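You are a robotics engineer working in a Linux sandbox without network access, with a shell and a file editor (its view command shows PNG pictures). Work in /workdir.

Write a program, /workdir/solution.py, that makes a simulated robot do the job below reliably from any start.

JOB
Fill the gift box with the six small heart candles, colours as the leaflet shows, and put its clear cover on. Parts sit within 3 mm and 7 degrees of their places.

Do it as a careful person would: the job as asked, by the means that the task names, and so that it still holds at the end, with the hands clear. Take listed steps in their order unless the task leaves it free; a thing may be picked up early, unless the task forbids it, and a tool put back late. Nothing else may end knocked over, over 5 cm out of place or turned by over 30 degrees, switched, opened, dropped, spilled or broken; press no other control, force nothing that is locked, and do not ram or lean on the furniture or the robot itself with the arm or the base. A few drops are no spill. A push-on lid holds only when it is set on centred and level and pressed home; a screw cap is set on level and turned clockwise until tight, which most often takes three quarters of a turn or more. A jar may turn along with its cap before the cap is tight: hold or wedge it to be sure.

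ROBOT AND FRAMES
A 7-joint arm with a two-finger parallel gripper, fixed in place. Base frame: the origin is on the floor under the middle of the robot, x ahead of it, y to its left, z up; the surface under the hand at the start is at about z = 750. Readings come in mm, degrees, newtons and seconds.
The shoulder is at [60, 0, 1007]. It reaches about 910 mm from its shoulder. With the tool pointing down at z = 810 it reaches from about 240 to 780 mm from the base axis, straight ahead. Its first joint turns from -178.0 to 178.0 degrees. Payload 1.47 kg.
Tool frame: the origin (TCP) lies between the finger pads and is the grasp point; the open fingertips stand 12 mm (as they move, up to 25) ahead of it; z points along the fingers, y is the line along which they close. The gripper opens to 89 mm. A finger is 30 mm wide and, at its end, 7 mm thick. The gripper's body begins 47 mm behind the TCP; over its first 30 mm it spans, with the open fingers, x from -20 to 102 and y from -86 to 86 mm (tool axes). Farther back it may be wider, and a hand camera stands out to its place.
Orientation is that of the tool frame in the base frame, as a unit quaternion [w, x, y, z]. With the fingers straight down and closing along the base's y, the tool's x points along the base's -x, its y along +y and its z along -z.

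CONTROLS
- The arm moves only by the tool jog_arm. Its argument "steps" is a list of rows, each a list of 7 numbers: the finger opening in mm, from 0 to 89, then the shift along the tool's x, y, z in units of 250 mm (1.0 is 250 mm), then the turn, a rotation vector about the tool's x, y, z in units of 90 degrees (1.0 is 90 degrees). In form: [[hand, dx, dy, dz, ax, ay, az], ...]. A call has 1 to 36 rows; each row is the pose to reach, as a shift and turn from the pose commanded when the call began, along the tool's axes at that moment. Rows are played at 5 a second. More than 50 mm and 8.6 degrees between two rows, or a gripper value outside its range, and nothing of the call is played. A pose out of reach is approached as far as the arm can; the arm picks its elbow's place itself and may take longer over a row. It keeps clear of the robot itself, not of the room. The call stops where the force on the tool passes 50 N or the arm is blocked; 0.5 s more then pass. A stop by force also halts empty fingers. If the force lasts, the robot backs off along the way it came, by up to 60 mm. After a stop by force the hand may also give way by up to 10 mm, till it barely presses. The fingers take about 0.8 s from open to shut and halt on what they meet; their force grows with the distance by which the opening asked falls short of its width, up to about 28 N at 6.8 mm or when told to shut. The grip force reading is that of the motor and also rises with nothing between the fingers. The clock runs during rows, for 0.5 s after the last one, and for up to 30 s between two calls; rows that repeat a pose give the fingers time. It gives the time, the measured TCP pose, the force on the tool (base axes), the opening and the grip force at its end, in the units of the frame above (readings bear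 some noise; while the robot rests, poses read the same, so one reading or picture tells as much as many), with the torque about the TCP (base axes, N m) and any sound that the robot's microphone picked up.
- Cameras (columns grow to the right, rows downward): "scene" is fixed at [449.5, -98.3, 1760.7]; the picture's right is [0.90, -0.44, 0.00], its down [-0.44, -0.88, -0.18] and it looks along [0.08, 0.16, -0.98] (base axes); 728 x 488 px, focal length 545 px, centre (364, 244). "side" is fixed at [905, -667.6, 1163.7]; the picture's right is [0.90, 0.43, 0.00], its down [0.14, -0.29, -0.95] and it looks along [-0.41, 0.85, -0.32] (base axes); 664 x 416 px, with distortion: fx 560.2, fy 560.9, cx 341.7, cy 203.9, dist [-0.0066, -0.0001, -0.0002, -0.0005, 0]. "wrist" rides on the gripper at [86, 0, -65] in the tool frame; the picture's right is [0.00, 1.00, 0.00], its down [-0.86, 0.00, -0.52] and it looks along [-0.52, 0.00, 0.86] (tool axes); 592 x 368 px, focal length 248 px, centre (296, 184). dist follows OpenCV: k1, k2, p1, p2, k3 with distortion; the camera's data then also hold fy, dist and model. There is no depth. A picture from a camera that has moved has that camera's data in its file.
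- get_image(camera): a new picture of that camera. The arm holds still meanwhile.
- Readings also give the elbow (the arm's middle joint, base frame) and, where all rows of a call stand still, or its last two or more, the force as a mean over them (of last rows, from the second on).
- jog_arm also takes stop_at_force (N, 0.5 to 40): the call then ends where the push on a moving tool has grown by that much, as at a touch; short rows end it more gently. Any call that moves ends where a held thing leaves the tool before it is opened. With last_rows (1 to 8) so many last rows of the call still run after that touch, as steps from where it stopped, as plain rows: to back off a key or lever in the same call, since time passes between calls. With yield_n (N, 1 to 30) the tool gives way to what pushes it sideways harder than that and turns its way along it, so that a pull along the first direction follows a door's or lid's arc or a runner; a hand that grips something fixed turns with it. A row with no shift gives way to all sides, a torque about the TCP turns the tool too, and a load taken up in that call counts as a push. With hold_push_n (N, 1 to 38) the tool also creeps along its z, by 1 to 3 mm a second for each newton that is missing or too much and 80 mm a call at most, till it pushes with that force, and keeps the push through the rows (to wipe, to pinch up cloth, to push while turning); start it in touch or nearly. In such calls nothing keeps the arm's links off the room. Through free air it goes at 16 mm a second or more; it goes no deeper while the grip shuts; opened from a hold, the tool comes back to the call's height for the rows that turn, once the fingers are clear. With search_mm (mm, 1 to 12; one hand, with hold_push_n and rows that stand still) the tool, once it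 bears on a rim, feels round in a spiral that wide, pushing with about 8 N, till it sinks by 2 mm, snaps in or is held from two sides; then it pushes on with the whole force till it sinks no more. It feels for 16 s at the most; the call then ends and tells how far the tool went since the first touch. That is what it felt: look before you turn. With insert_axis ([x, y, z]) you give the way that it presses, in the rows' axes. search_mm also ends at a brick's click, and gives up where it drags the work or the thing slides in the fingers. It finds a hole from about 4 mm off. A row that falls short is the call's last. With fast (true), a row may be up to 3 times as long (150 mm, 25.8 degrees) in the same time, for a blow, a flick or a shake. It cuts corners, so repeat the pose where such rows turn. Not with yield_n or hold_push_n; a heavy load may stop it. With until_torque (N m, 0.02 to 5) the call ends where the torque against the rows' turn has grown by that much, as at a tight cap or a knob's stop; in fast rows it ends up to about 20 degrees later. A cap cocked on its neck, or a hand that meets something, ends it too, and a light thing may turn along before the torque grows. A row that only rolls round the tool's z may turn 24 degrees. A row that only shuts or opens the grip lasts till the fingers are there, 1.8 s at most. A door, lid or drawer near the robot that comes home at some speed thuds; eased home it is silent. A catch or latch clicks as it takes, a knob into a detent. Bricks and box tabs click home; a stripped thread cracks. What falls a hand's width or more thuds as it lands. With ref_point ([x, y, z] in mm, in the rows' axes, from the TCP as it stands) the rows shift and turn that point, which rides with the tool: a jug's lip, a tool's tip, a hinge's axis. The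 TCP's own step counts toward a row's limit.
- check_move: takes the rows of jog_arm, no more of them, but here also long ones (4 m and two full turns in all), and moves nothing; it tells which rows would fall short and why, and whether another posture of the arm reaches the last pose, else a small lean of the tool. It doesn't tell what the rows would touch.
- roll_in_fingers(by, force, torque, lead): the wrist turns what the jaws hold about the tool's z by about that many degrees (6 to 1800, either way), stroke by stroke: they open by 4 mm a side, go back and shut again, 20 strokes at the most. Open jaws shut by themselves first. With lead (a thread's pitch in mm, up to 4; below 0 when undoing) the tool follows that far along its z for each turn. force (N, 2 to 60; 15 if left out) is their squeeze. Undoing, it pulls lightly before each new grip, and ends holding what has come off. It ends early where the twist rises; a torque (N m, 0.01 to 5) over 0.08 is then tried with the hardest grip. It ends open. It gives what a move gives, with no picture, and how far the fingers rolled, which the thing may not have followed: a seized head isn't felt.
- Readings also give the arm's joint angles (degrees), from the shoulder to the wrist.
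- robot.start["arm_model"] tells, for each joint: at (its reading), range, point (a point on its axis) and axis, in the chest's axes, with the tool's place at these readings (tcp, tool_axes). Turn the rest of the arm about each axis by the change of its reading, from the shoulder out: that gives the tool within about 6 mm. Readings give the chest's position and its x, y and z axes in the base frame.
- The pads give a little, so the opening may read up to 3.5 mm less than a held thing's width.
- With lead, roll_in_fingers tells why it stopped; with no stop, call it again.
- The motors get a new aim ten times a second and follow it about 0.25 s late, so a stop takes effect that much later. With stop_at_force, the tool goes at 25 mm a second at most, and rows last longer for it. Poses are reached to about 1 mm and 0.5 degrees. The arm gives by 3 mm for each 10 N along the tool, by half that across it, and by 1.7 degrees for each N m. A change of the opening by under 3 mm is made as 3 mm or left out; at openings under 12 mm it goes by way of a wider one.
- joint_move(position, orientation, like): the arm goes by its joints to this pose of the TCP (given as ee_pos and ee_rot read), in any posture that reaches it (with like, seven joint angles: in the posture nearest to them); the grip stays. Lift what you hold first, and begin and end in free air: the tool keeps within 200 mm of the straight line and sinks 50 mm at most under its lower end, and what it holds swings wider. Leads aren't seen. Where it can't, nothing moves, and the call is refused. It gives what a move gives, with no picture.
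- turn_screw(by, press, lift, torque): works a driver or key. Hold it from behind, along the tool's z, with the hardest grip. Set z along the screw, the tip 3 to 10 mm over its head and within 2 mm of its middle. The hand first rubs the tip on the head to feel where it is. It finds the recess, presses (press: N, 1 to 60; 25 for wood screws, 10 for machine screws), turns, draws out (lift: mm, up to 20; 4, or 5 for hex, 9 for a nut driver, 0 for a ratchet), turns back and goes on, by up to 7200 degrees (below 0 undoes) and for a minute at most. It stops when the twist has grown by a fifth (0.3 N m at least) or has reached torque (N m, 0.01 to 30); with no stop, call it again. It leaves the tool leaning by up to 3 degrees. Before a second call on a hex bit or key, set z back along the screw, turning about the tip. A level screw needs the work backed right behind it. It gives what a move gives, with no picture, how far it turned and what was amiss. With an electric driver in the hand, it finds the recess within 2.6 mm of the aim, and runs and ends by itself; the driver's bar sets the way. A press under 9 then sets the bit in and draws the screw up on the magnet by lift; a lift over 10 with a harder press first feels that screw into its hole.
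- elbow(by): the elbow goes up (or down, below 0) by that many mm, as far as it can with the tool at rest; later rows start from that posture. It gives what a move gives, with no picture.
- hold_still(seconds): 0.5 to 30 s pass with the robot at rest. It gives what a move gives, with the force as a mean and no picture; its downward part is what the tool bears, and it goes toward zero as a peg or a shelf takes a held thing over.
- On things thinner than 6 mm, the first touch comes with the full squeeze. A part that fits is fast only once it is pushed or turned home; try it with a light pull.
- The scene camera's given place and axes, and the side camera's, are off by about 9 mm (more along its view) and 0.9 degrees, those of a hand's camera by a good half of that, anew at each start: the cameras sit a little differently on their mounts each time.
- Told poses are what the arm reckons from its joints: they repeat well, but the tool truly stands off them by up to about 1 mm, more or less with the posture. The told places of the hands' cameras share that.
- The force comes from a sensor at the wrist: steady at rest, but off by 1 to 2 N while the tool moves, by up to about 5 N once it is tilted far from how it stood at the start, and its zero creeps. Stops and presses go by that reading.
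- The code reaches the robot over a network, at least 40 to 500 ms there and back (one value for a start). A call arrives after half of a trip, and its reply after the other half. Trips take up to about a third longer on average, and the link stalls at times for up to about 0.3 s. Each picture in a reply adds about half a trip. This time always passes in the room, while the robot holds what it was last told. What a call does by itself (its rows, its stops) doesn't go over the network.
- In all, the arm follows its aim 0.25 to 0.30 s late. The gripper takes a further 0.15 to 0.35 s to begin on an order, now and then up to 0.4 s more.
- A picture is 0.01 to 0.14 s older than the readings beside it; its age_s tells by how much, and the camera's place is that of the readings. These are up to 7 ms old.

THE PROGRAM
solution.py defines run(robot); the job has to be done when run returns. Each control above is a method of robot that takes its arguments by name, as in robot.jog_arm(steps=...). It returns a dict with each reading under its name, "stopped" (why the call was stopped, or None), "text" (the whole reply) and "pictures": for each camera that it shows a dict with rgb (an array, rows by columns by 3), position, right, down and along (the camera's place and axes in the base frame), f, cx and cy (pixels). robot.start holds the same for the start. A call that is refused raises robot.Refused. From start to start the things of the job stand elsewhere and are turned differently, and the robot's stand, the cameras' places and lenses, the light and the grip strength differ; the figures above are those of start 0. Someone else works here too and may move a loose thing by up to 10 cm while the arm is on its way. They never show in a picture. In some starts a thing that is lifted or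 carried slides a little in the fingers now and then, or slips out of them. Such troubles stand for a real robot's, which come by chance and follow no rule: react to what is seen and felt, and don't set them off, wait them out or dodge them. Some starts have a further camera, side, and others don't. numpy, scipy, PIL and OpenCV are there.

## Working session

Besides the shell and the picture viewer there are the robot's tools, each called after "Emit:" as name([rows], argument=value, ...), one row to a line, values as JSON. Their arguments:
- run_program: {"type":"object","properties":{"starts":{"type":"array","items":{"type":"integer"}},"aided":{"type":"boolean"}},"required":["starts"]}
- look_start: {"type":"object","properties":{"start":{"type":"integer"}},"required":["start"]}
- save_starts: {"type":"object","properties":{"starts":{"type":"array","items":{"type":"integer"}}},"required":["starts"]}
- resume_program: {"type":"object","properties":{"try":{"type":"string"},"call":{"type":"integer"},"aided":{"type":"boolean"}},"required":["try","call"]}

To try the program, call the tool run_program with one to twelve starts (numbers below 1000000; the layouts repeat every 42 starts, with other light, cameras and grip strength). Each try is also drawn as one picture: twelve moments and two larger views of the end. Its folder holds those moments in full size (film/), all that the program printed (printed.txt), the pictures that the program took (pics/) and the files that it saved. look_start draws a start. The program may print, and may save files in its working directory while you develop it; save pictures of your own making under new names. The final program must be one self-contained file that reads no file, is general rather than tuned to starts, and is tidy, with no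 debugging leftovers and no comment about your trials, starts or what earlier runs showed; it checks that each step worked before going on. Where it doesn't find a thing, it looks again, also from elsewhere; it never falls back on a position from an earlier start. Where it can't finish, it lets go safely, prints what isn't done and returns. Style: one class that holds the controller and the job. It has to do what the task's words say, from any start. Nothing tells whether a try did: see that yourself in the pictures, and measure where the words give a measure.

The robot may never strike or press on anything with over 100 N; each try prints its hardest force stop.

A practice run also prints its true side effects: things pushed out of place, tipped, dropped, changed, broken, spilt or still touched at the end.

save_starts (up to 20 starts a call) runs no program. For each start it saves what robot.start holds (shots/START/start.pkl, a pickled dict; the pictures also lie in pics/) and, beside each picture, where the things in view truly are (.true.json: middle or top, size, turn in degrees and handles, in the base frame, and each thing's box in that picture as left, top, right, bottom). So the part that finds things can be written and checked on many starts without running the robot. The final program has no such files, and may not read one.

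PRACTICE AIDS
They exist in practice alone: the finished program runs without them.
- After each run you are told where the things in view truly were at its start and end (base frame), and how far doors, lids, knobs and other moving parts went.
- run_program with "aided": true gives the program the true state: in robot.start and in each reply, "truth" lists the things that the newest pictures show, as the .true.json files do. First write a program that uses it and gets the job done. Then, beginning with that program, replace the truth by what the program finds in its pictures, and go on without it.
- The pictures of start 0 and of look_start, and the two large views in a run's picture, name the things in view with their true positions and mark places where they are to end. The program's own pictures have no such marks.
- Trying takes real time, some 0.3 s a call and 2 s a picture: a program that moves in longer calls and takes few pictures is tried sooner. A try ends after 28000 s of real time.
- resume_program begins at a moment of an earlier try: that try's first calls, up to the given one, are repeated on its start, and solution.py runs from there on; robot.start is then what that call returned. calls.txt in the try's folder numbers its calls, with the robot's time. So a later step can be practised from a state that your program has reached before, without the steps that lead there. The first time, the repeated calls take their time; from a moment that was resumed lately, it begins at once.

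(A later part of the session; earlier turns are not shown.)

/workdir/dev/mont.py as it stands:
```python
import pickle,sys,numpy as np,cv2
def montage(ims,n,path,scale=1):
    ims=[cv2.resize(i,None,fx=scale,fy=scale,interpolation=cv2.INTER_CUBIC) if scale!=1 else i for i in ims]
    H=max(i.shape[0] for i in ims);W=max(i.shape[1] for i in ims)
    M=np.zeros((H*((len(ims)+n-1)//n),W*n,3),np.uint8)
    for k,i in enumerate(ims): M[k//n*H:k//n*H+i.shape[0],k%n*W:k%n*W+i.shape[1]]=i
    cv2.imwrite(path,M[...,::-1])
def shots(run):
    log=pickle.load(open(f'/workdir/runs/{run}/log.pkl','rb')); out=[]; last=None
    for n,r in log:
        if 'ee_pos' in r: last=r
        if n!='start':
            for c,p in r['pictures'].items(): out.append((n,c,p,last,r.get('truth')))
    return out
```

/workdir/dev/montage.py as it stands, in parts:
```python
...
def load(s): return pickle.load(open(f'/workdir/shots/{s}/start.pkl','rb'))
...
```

```bash
cd /workdir; cat solution.py; cat dev/fit1.py; cat dev/fit2.py; cat dev/fit3.py; cat dev/fit4.py; cat dev/kin.py
```

```text
import numpy as np, pickle, time
from scipy.spatial.transform import Rotation as Rot

def quat2R(q): return Rot.from_quat([q[1],q[2],q[3],q[0]]).as_matrix()
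def R2quat(R):
    q=Rot.from_matrix(R).as_quat(); return [float(q[3]),float(q[0]),float(q[1]),float(q[2])]
def toolR(yaw,tilt=0):
    """tool x heads along yaw; tilt>0 leans fingers toward tool x"""
    c,s=np.cos(np.radians(yaw)),np.sin(np.radians(yaw))
    R=np.array([[c,s,0],[s,-c,0],[0,0,-1.]]).T
    return R@Rot.from_euler('y',tilt,degrees=True).as_matrix()
class P:
    def __init__(s,robot):
        s.r=robot; s.last=robot.start; s.log=[('start',robot.start)]; s.hand=89
    def pose(s): return np.array(s.last['ee_pos']),quat2R(s.last['ee_rot'])
    def rec(s,name,r):
        s.last=r; s.log.append((name,r)); return r
    def rows(s,p,R,hand,step=45,ang=8):
        p0,R0=s.pose()
        d=R0.T@(np.array(p,float)-p0); w=Rot.from_matrix(R0.T@R).as_rotvec(degrees=True)
        n=int(max(1,np.ceil(np.linalg.norm(d)/step),np.ceil(np.linalg.norm(w)/ang)))
        return [[hand,*(d*k/n/250),*(w*k/n/90)] for k in range(1,n+1)]
    def go(s,p,R,hand=None,step=45,name='go',hold=1,**kw):
        if hand is not None: s.hand=hand
        rows=s.rows(p,R,s.hand,step)
        rows+= [rows[-1]]*hold
        rows=[[float(x) for x in r] for r in rows]
        t=time.time()
        r=s.rec(name,s.r.jog_arm(steps=rows[:36],**kw))
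        print(name,len(rows),'t',round(time.time()-t,1),'clock',r['clock'],'err',np.round(np.array(r['ee_pos'])-p,1),np.round(Rot.from_matrix(R.T@quat2R(r['ee_rot'])).as_rotvec(degrees=True),2),r['stopped'],'F',r['contact_force'],'w',r['grip_width'],r['finger_force'],r['joint angles'],list(r['pictures']))
        return r
    def jm(s,p,R,like=None,name='jm'):
        kw={} if like is None else {'like':like}
        t=time.time()
        r=s.rec(name,s.r.joint_move(position=[float(x) for x in p],orientation=R2quat(R),**kw))
        print(name,'t',round(time.time()-t,1),'clock',r['clock'],'err',np.round(np.array(r['ee_pos'])-p,1),r['stopped'],r['joint angles'],list(r['pictures']))
        return r
    def pic(s,cam,name=None):
        t=time.time()
        r=s.r.get_image(camera=cam); s.log.append((name or cam,r)); print('pic',cam,name,round(time.time()-t,1),r.get('clock')); return r
    def save(s): pickle.dump(s.log,open('log.pkl','wb'))
    def thing(s,n,k=0):
        return [t for t in s.r.start['truth'] if n in t['name']][k]
def tip(w): return np.interp(w,[0,15,30,45,55,70,89],[24.3,25,25,23.4,22.1,18.7,12.3])
def th(r,n,k=0):
    t=[t for t in r['truth'] if n in t['name']][k]; return t
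def sh(t): return t['centre'],t['yaw'],t['tilt']
def rz(a): a=np.radians(a); return np.array([[np.cos(a),-np.sin(a)],[np.sin(a),np.cos(a)]])
def run(robot):
    s=P(robot)
    try:
        s.jm([450,250,900],toolR(30),like=[20,0,0,100,0,80,0])
        p0,R0=s.pose(); c=np.zeros(3); rng=np.random.default_rng(0)
        for d in [[0,0,20]]*3+[[0,0,-20]]*3+[[1,0,0]]*4+[[0,.5,0]]*4+[[0,0,2]]*4+[[0,0,0]]*2+[[.3,0,0]]*4+[[30,0,0],[-30,0,0]]*2:
            d=np.array(d,float); c+=d
            r=s.rec('e',robot.jog_arm(steps=[[89,*[float(x) for x in d/250],0,0,0]]*2))
            print('E',d,np.round(R0.T@(np.array(r['ee_pos'])-p0)-c,1),r['ee_rot'])
        r=s.pic('scene')
        for gam,tilt in [(60,0),(45,0),(30,0),(15,0),(0,0),(90,20),(110,30),(130,20)]:
            t=th(r,'purple',0); c=np.array(t['centre'][:2]); cy=t['yaw']
            R=toolR(cy+gam-180,tilt); g=c+rz(cy)@[0,2]
            low=np.array([15,0,tip(46)]); con=np.array([0 if tilt==0 else 6,0,tip(46)-4])
            p=np.r_[g,0]-R@con; p[2]=750+11-(R@np.array([-15,0,tip(46)]))[2]
            con=np.array([0 if tilt==0 else -6,0,tip(46)-4]); p[:2]=g-(R@con)[:2]
            s.go(p+[0,0,45],R,hand=60); s.go(p,R,step=15); s.go(p,R,hand=30,hold=4); r=s.pic('wrist','g')
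            print('G',gam,tilt,sh(t),'->',sh(th(r,'purple',0)),s.last['grip_width'])
            s.go(p+[0,0,30],R); r=s.pic('wrist','l'); print('   lift',sh(th(r,'purple',0)))
            s.go(p+[0,0,-2],R,step=4,stop_at_force=3); s.go(s.pose()[0],R,hand=58,hold=3); s.go(p+[0,0,45],R); r=s.pic('wrist','r'); print('   rel',sh(th(r,'purple',0)))
        s.go([500,100,900],toolR(0))
        for gam,tilt in [(-90,30),(-90,50),(0,45),(-70,0),(-20,0),(-45,30)]:
            t=th(r,'cover',0); c=np.array(t['centre'][:2]); cy=t['yaw']
            R=toolR(cy+gam,tilt); w=50 if abs(gam)>30 else 28
            p=np.zeros(3); p[2]=792+2-(R@np.array([-15,0,tip(w)]))[2]
            con=np.array([0 if tilt==0 else -7,0,tip(w)-7]); p[:2]=c-(R@con)[:2]
            s.go(p+[0,0,45],R,hand=w+16); s.go(p,R,step=15); s.go(p,R,hand=10,hold=5); r=s.pic('wrist','g')
            print('C',gam,tilt,sh(t),'->',sh(th(r,'cover',0)),s.last['grip_width'])
            s.go(p+[0,0,30],R); r=s.pic('wrist','l'); print('   lift',sh(th(r,'cover',0)))
            s.go(p+[0,0,-2],R,step=4,stop_at_force=3); s.go(s.pose()[0],R,hand=w+14,hold=3); s.go(p+[0,0,45],R); r=s.pic('wrist','r'); print('   rel',sh(th(r,'cover',0)))
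    finally:
        s.save()
import sys; sys.path.insert(0,'/workdir/dev')
from mont import *; from geo import *; from probe_base import quat2R
np.set_printoptions(precision=2,suppress=True,linewidth=150)
S=[s for s in shots('005_start24') if s[1]=='wrist' and s[0] in('box','candle')]
def rect(L,W,z,n=30):
    t=np.linspace(-.47,.47,n); P=[];N=[]
    for sx in(1,-1):
        P+=[np.c_[np.full(n,sx*L/2),t*W,np.full(n,z)],np.c_[t*L,np.full(n,sx*W/2),np.full(n,z)]]
        N+=[np.tile([sx,0,0],(n,1)),np.tile([0,sx,0],(n,1))]
    return np.vstack(P),np.vstack(N).astype(float)
Rm=Rot.from_euler('xyz',[-31.15,0,90],degrees=True).as_matrix()
for mode in['told','ee']:
    cams=[camof(s[2]) if mode=='told' else (np.array(s[3]['ee_pos'])+quat2R(s[3]['ee_rot'])@[86.2,0,-64.6],quat2R(s[3]['ee_rot'])@Rm) for s in S]
    G=[gaussian_filter(s[2]['rgb'][...,1].astype(float),0.6) for s in S]
    x=np.array([545,134,769,-41,214,144,0,0,0,0,0,0,0,0.])
    def model(x,i):
        P,N=rect(x[4],x[5],0); R=Rz(x[3])@Rot.from_rotvec([x[12],x[13],0],degrees=True).as_matrix(); X=P@R.T+x[:3]; T=np.cross(N,[0,0,1])@R.T
        c=corr(cams[i],x[6:12]); u=proj(c,S[i][2],X); t=proj(c,S[i][2],X+T*.1)-u; n=np.c_[t[:,1],-t[:,0]]; n/=np.linalg.norm(n,axis=1)[:,None]
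        n*=np.sign(((proj(c,S[i][2],X+N@R.T*.1)-u)*n).sum(1))[:,None]
        return u,n
    for reach in[10,6,3,2,1.5,1.5]:
        obs=[]
        for i in range(len(S)):
            u,n=model(x,i); d,g=edges(G[i],u,n,reach)
            ok=(g>5)&(u[:,1]<225); obs.append((u+n*d[:,None],n,ok))
        def res(x): return np.concatenate([((model(x,i)[0]-o)*n).sum(1)[ok] for i,(o,n,ok) in enumerate(obs)]+[x[12:14]*100])
        r=least_squares(res,x,loss='cauchy',f_scale=.5); x=r.x
    print(mode,x,np.median(abs(r.fun)),np.sqrt(np.mean(r.fun**2)),len(r.fun))
    if mode=='told':
        np.save('/workdir/dev/x24.npy',x)
        g=np.mgrid[80:-80:-.15,-120:120:.15]; X=np.stack([g[1],g[0],0*g[0]],-1)@Rz(x[3]).T+x[:3]
        ims=[]
        for i in range(9):
            u=proj(corr(cams[i],x[6:12]),S[i][2],X).astype(np.float32)
            ims.append(cv2.remap(S[i][2]['rgb'],u[...,0],u[...,1],cv2.INTER_CUBIC))
        cv2.imwrite('/workdir/dev/v/a.png',np.median(ims,0).astype(np.uint8)[...,::-1])
import sys; sys.path.insert(0,'/workdir/dev')
from mont import *; from geo import *
from scipy.interpolate import CubicSpline
np.set_printoptions(precision=2,suppress=True,linewidth=150)
S=[s for s in shots('005_start24') if s[1]=='wrist' and s[0] in('box','candle','cover')]
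x24=np.load('/workdir/dev/x24.npy')
cams=[corr(camof(s[2]),x24[6:12]) for s in S]
A=np.array([0,12,24,33,42,52,65,80,100,120,140,160,170,180.])
def outline(r,n=40):
    a=np.linspace(0,180,n+1); rr=CubicSpline(A,r)(a); h=np.c_[rr*np.sin(np.radians(a)),rr*np.cos(np.radians(a))]
    return np.vstack([h,h[-2:0:-1]*[-1,1]])
def normals(P):
    t=np.roll(P,-1,0)-np.roll(P,1,0); n=np.c_[-t[:,1],t[:,0]]; return n/np.linalg.norm(n,axis=1)[:,None]
def score(rgb,k):
    im=cv2.GaussianBlur(rgb.astype(np.float32),(0,0),.6)+8; a=np.log(im[...,0]/im[...,1]); b=np.log(im[...,2]/im[...,1])
    return {'red':(a-.3)/.8,'teal':(.3-a)/1.,'purple':(b-.04)/.4}[k]
C=[('red',495,-34,-1),('teal',425,42,-172),('teal',341,225,-111),('red',416,267,-111),('purple',315,114,39)]
r0=np.array([17,20.5,24.5,26.5,27.3,27,25.5,23.5,21.5,20.3,20.5,22,23,24.])
x=np.r_[r0,24,1.2,0.,np.array([c[1:] for c in C]).ravel()]
SC={k:[score(s[2]['rgb'],k) for s in S] for k in('red','teal','purple')}
def pts(x,j):
    P=outline(x[:14]); N=normals(P); H,b,b0=x[14:17]; q=x[17+3*j:20+3*j]
    R=Rz(q[2]); o=np.r_[q[:2],750]
    rings=[(b0,0),(0,b0),(0,H-b),(b*.29,H-b*.29),(b,H)]
    X=np.vstack([np.c_[P-N*i,np.full(len(P),z)] for i,z in rings])@R.T+o
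    return X,np.tile(np.c_[N,0*N[:,0]]@R.T,(len(rings),1)),len(P)
def sil(x,j,i):
    X,N,m=pts(x,j); u=proj(cams[i],S[i][2],X)
    if u.min()<3 or u[:,0].max()>589 or u[:,1].max()>225 or ((X-cams[i][0])@cams[i][1][:,2]).min()<0: return None
    lo=u.min(0)-3; K=8; M=np.zeros(tuple(((u.max(0)+3-lo)*K).astype(int)[::-1]),np.uint8); U=((u-lo)*K)
    U4=np.round(U*16).astype(np.int32).reshape(-1,m,2)
    for k in range(len(U4)):
        cv2.fillPoly(M,[U4[k]],1,shift=4)
        if k:
            for a in range(m): cv2.fillConvexPoly(M,np.array([U4[k][a],U4[k][a-1],U4[k-1][a-1],U4[k-1][a]]),1,shift=4)
    D=cv2.distanceTransform(M,cv2.DIST_L2,3); on=map_coordinates(D,[U[:,1],U[:,0]],order=1)<2
    G=cv2.GaussianBlur(M.astype(np.float32),(0,0),6); gy,gx=np.gradient(G); n=-np.c_[map_coordinates(gx,[U[:,1],U[:,0]],order=1),map_coordinates(gy,[U[:,1],U[:,0]],order=1)]
    n/=np.linalg.norm(n,axis=1)[:,None]+1e-9
    return np.flatnonzero(on),u[on],n[on]
for reach in[6,4,3,2,2,1.5]:
    obs=[]
    for j,c in enumerate(C):
        for i in range(len(S)):
            s=sil(x,j,i)
            if s is None: continue
            k,u,n=s; d,g=edges(SC[c[0]][i],u,n,reach); ok=g>.12
            obs.append((j,i,k[ok],(u+n*d[:,None])[ok],n[ok]))
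    def res(x):
        Xs=[pts(x,j)[0] for j in range(len(C))]; P=outline(x[:14],200)
        return np.concatenate([((proj(cams[i],S[i][2],Xs[j][k])-o)*n).sum(1) for j,i,k,o,n in obs]+[[100*(P[:,1].max()+P[:,1].min())],np.diff(x[:14],3)*.1,(x[15:17]-[1.2,.3])*3])
    r=least_squares(res,x,loss='cauchy',f_scale=.5); x=r.x
    print(len(obs),x[:17],np.median(abs(r.fun)))
print(x[17:].reshape(-1,3)); P=outline(x[:14],200); print(P.max(0),P.min(0))
np.save('/workdir/dev/heart.npy',x)
ims=[]
for j,i,k,o,n in obs[::2][:20]:
    u=proj(cams[i],S[i][2],pts(x,j)[0][k]); c=u.mean(0); M=np.array([[4,0,200-4*c[0]],[0,4,200-4*c[1]]]); im=cv2.warpAffine(S[i][2]['rgb'],M,(400,400),flags=cv2.INTER_CUBIC)
    for p in u: cv2.circle(im,tuple(np.round(M@[*p,1]).astype(int)),1,(255,255,0),-1)
    ims.append(im)
montage(ims[:12],4,'/workdir/dev/v/a.png')
a=np.radians(np.arange(0,181,7.5)); w=P@np.array([np.cos(a),np.sin(a)]); print(np.c_[np.degrees(a),w.max(0)-w.min(0)].T)
import sys; sys.path.insert(0,'/workdir/dev')
from mont import *; from geo import *
np.set_printoptions(precision=2,suppress=True,linewidth=150)
S=[s for s in shots('005_start24') if s[1]=='wrist' and s[0] in('cover',)]
x24=np.load('/workdir/dev/x24.npy')
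cams=[corr(camof(s[2]),x24[6:12]) for s in S]
def score(rgb):
    im=cv2.GaussianBlur(rgb.astype(np.float32),(0,0),.6); return -im[...,1]
SC=[score(s[2]['rgb']) for s in S]
x=np.array([693,-92,47,792,219,10.])
def pts(x):
    t=np.r_[np.linspace(-104,-36,14),np.linspace(36,104,14)]; P=[];N=[]
    for s in(1,-1):
        P+=[np.c_[t,0*t+s*x[5]/2,0*t]]; N+=[np.tile([0,s,0.],(len(t),1))]
        e=np.linspace(-3,3,5); P+=[np.c_[0*e+s*x[4]/2,e,0*e]]; N+=[np.tile([s,0,0.],(5,1))]
    return np.vstack(P)@Rz(x[2]).T+[x[0],x[1],x[3]],np.vstack(N)@Rz(x[2]).T
def model(x,i):
    X,N=pts(x); T=np.cross(N,[0,0,1]); c=cams[i]
    u=proj(c,S[i][2],X); t=proj(c,S[i][2],X+T*.1)-u; n=np.c_[t[:,1],-t[:,0]]; n/=np.linalg.norm(n,axis=1)[:,None]
    n*=np.sign(((proj(c,S[i][2],X+N*.1)-u)*n).sum(1))[:,None]
    return u,n
for reach in[8,6,3,2,1.5,1.5]:
    obs=[]
    for i in range(len(S)):
        u,n=model(x,i); d,g=edges(SC[i],u,n,reach); ok=(g>8); obs.append((u+n*d[:,None],n,ok))
    def res(x): return np.concatenate([((model(x,i)[0]-o)*n).sum(1)[ok] for i,(o,n,ok) in enumerate(obs)])
    r=least_squares(res,x,loss='cauchy',f_scale=.5); x=r.x
print(x,np.median(abs(r.fun)))
ims=[]
for i in range(6):
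    im=cv2.resize(S[i][2]['rgb'],None,fx=2.5,fy=2.5,interpolation=cv2.INTER_CUBIC)
    for z in(750,x[3]):
        for a in(-1,1):
            for b in(-1,1):
                u=proj(cams[i],S[i][2],Rz(x[2])@[a*109,b*74.5,0]+[x[0],x[1],z]); cv2.circle(im,tuple(np.round((u+.5)*2.5-.5).astype(int)),2,(255,255,0),-1)
    for u in model(x,i)[0]: cv2.circle(im,tuple(np.round((u+.5)*2.5-.5).astype(int)),1,(0,255,0),-1)
    ims.append(im[:750,250:1250])
montage([ims[k] for k in(0,2,3,4)],2,'/workdir/dev/v/a.png')
# bow by carving
g=np.mgrid[-35:35:.5,-25:25:.5,0:22:.5]; X=np.moveaxis(g,0,-1)@Rz(x[2]).T+[x[0],x[1],x[3]]; V=np.ones(g.shape[1:],bool)
for i in range(6):
    im=cv2.GaussianBlur(S[i][2]['rgb'].astype(np.float32),(0,0),.6)+8; m=(np.log(im[...,0]/im[...,1])>.55).astype(np.uint8); m=cv2.morphologyEx(m,cv2.MORPH_CLOSE,np.ones((7,7)))
    u=np.round(proj(cams[i],S[i][2],X)).astype(int); V&=m[u[...,1],u[...,0]]>0
for k in range(2,44,4):
    w=np.argwhere(V[:,:,k]); 
    if len(w): print(k*.5,w.min(0)*.5-[35,25],w.max(0)*.5-[35,25])
import sys; sys.path.insert(0,'/workdir/dev')
from mont import *; from geo import *
from scipy.optimize import minimize
np.set_printoptions(precision=2,suppress=True,linewidth=150)
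A=shots('005_start24'); S=[s for s in A if s[1]=='wrist']
x24=np.load('/workdir/dev/x24.npy')
use=[0,1,2,5,6,7,8,17,18]
cams=[corr(camof(s[2]),x24[6:12]) for s in S]
def plane(x,g):
    R=Rz(x[1]); o=np.array([790,183,750])+R@[0,x[0],0]; up=R@[0,np.cos(np.radians(x[2])),np.sin(np.radians(x[2]))]
    return o+g[1][...,None]*R[:,0]+g[0][...,None]*up
def rect(x,g,cam,p,im):
    X=plane(x,g); u=proj(cam,p,X).astype(np.float32); u[((X-cam[0])@cam[1][:,2])<1]=-9
    return cv2.remap(im,u[...,0],u[...,1],cv2.INTER_LINEAR,borderValue=0)
g=np.mgrid[140:0:-1.,-205:205:1.]
for sg in(5,2,1):
    IM={i:cv2.GaussianBlur(S[i][2]['rgb'][...,1].astype(np.float32),(0,0),sg)+1 for i in use}
    def cost(x):
        r=np.array([rect(x,g,cams[i],S[i][2],IM[i]) for i in use]); m=r>35
        r=np.log(r+1); r=r-np.array([cv2.blur(a*k,(31,31))/(cv2.blur(k.astype(np.float32),(31,31))+1e-3) for a,k in zip(r,m)])
        m=np.array([cv2.erode(k.astype(np.uint8),np.ones((9,9))) for k in m])>0
        r=np.clip(r,-.3,.3)*m
        return -((r.sum(0)**2).sum()-(r**2).sum())/((r**2).sum(0)*(m.sum(0)-1)).sum()
    x=np.array([-96,-43,56.]) if sg==5 else x
    r=minimize(cost,x,method='Nelder-Mead',options=dict(initial_simplex=x+np.vstack([np.zeros(3),np.diag([3,1,2])]),xatol=.05,fatol=1e-4)); x=r.x; print(x,r.fun)
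g=np.mgrid[340:-20:-.5,-230:230:.5]
r=np.array([rect(x,g,cams[i],S[i][2],S[i][2]['rgb']) for i in use]).astype(float); r[r.max(-1)<45]=np.nan
im=np.nan_to_num(np.nanmedian(r,0)).astype(np.uint8)
sd=[s for s in A if s[1]=='side'][0][2]
im2=rect(x,g,camof(sd),sd,sd['rgb'])
for I in(im,im2):
    for a in range(-200,201,50): cv2.line(I,((a+230)*2,700),((a+230)*2,720),(0,255,0)); cv2.putText(I,str(a),((a+230)*2+2,715),0,.4,(0,255,0))
    for a in range(0,340,50): cv2.line(I,(0,(340-a)*2),(20,(340-a)*2),(0,255,0)); cv2.putText(I,str(a),(2,(340-a)*2-2),0,.4,(0,255,0))
montage([im,im2],2,'/workdir/dev/v/a.png')
import numpy as np,pickle
from scipy.spatial.transform import Rotation as Rot
class Arm:
    def __init__(s,start):
        m=start['arm_model']
        s.q0=np.radians(m['at']); s.lim=np.radians(m['range'])
        C=np.array(start['chest axes']).T; o=np.array(start['chest position'])
        s.pt=np.array(m['point'])@C.T+o; s.ax=np.array(m['axis'])@C.T
        s.ax/=np.linalg.norm(s.ax,axis=1)[:,None]
        s.tcp=C@np.array(m['tcp'])+o; s.R=C@np.array(m['tool_axes']).T
    def fk(s,q):
        R=np.eye(3);t=np.zeros(3);P=[];A=[]
        for i in range(7):
            p=R@s.pt[i]+t;a=R@s.ax[i];P.append(p);A.append(a)
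            D=Rot.from_rotvec(a*(q[i]-s.q0[i])).as_matrix()
            R=D@R;t=D@(t-p)+p
        return R@s.tcp+t,R@s.R,np.array(P),np.array(A)
if __name__=='__main__':
    np.set_printoptions(precision=3,suppress=True,linewidth=150)
    for k in [0,2,23]:
        a=Arm(pickle.load(open(f'/workdir/shots/{k}/start.pkl','rb')))
        for x in a.fk(np.zeros(7)): print(x)
        print(a.fk(np.radians([3.5, 3.2, 2.7, 124.9, -0.2, 51.8, 6.2]))[0])
```

View /workdir/start0/pics/000_scene.png

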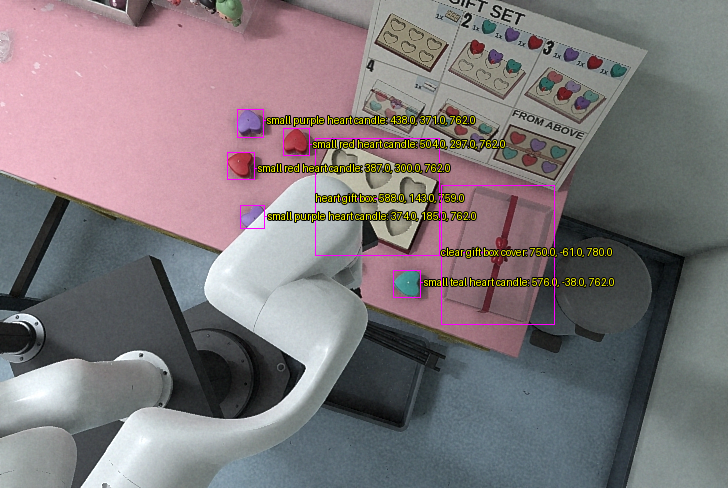

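```bash
cd /workdir/dev; python -c "
from mont import *
import pickle
S=shots('006_start24')
print([(i,s[0],s[1]) for i,s in enumerate(S)])
W=[s[2]['rgb'] for s in S if s[1]=='wrist']
montage(W[:12],3,'v/a.png')
montage(W[12:24],3,'v/b.png')
ims=[pickle.load(open(f'../shots/{k}/start.pkl','rb'))['pictures']['scene']['rgb'] for k in range(30)]
print(set(i.shape for i in ims))
montage(ims[:15],3,'v/c.png',0.8)
montage(ims[15:],3,'v/s1.png',0.8)
"; cat ../shots/0/pics/000_scene.true.json | head -60; cat ../start0/pics/000_scene.json
```

```text
[(0, 'pre', 'wrist'), (1, 'grip', 'wrist'), (2, 'lift', 'wrist'), (3, 'over', 'wrist'), (4, 'near', 'wrist'), (5, 'in', 'wrist'), (6, 'rel', 'wrist'), (7, 'up', 'wrist'), (8, 'cpre', 'wrist'), (9, 'cgrip', 'wrist'), (10, 'clift', 'wrist'), (11, 'clift', 'side'), (12, 'crel', 'wrist'), (13, 'cpre', 'wrist'), (14, 'cgrip', 'wrist'), (15, 'clift', 'wrist'), (16, 'clift', 'side'), (17, 'cover', 'wrist'), (18, 'cnear', 'wrist'), (19, 'cin', 'wrist'), (20, 'cup', 'wrist'), (21, 'side', 'side'), (22, 'scene', 'scene')]
{(488, 728, 3)}
{"time_s": 0.0, "things": [{"name": "heart gift box", "centre": [588.0, 143.0, 759.0], "size": [224.0, 154.0, 19.0], "yaw": -48.0, "tilt": 0, "foot_top_z": [750.0, 769.0], "box": [315, 138, 439, 255]}, {"name": "small red heart candle", "centre": [504.0, 297.0, 762.0], "size": [47.0, 46.0, 24.0], "yaw": 151.0, "tilt": 0, "foot_top_z": [750.0, 774.0], "box": [283, 128, 309, 155]}, {"name": "small purple heart candle", "centre": [374.0, 185.0, 762.0], "size": [47.0, 46.0, 24.0], "yaw": 15.0, "tilt": 0, "foot_top_z": [750.0, 774.0], "box": [240, 205, 264, 228]}, {"name": "small teal heart candle", "centre": [490.0, 38.0, 762.0], "size": [47.0, 46.0, 24.0], "yaw": 57.0, "tilt": 0, "foot_top_z": [750.0, 774.0]}, {"name":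 "small teal heart candle", "centre": [576.0, -38.0, 762.0], "size": [47.0, 46.0, 24.0], "yaw": -118.0, "tilt": 0, "foot_top_z": [750.0, 774.0], "box": [393, 270, 420, 297]}, {"name": "small red heart candle", "centre": [387.0, 300.0, 762.0], "size": [47.0, 46.0, 24.0], "yaw": -125.0, "tilt": 0, "foot_top_z": [750.0, 774.0], "box": [227, 152, 254, 179]}, {"name": "small purple heart candle", "centre": [438.0, 371.0, 762.0], "size": [47.0, 46.0, 24.0], "yaw": 166.0, "tilt": 0, "foot_top_z": [750.0, 774.0], "box": [237, 109, 263, 137]}, {"name": "clear gift box cover", "centre": [750.0, -61.0, 780.0], "size": [219.0, 149.0, 60.0], "yaw": 48.0, "tilt": 0, "foot_top_z": [750.0, 810.0], "box": [441, 185, 554, 324]}]}{"position": [449.5, -98.3, 1760.7], "right": [0.8961, -0.4438, 0.0], "down": [-0.4363, -0.8809, -0.1834], "along": [0.0814, 0.1643, -0.983], "f": 545.4, "cx": 364.0, "cy": 244.0, "age_s": 0.091}
```

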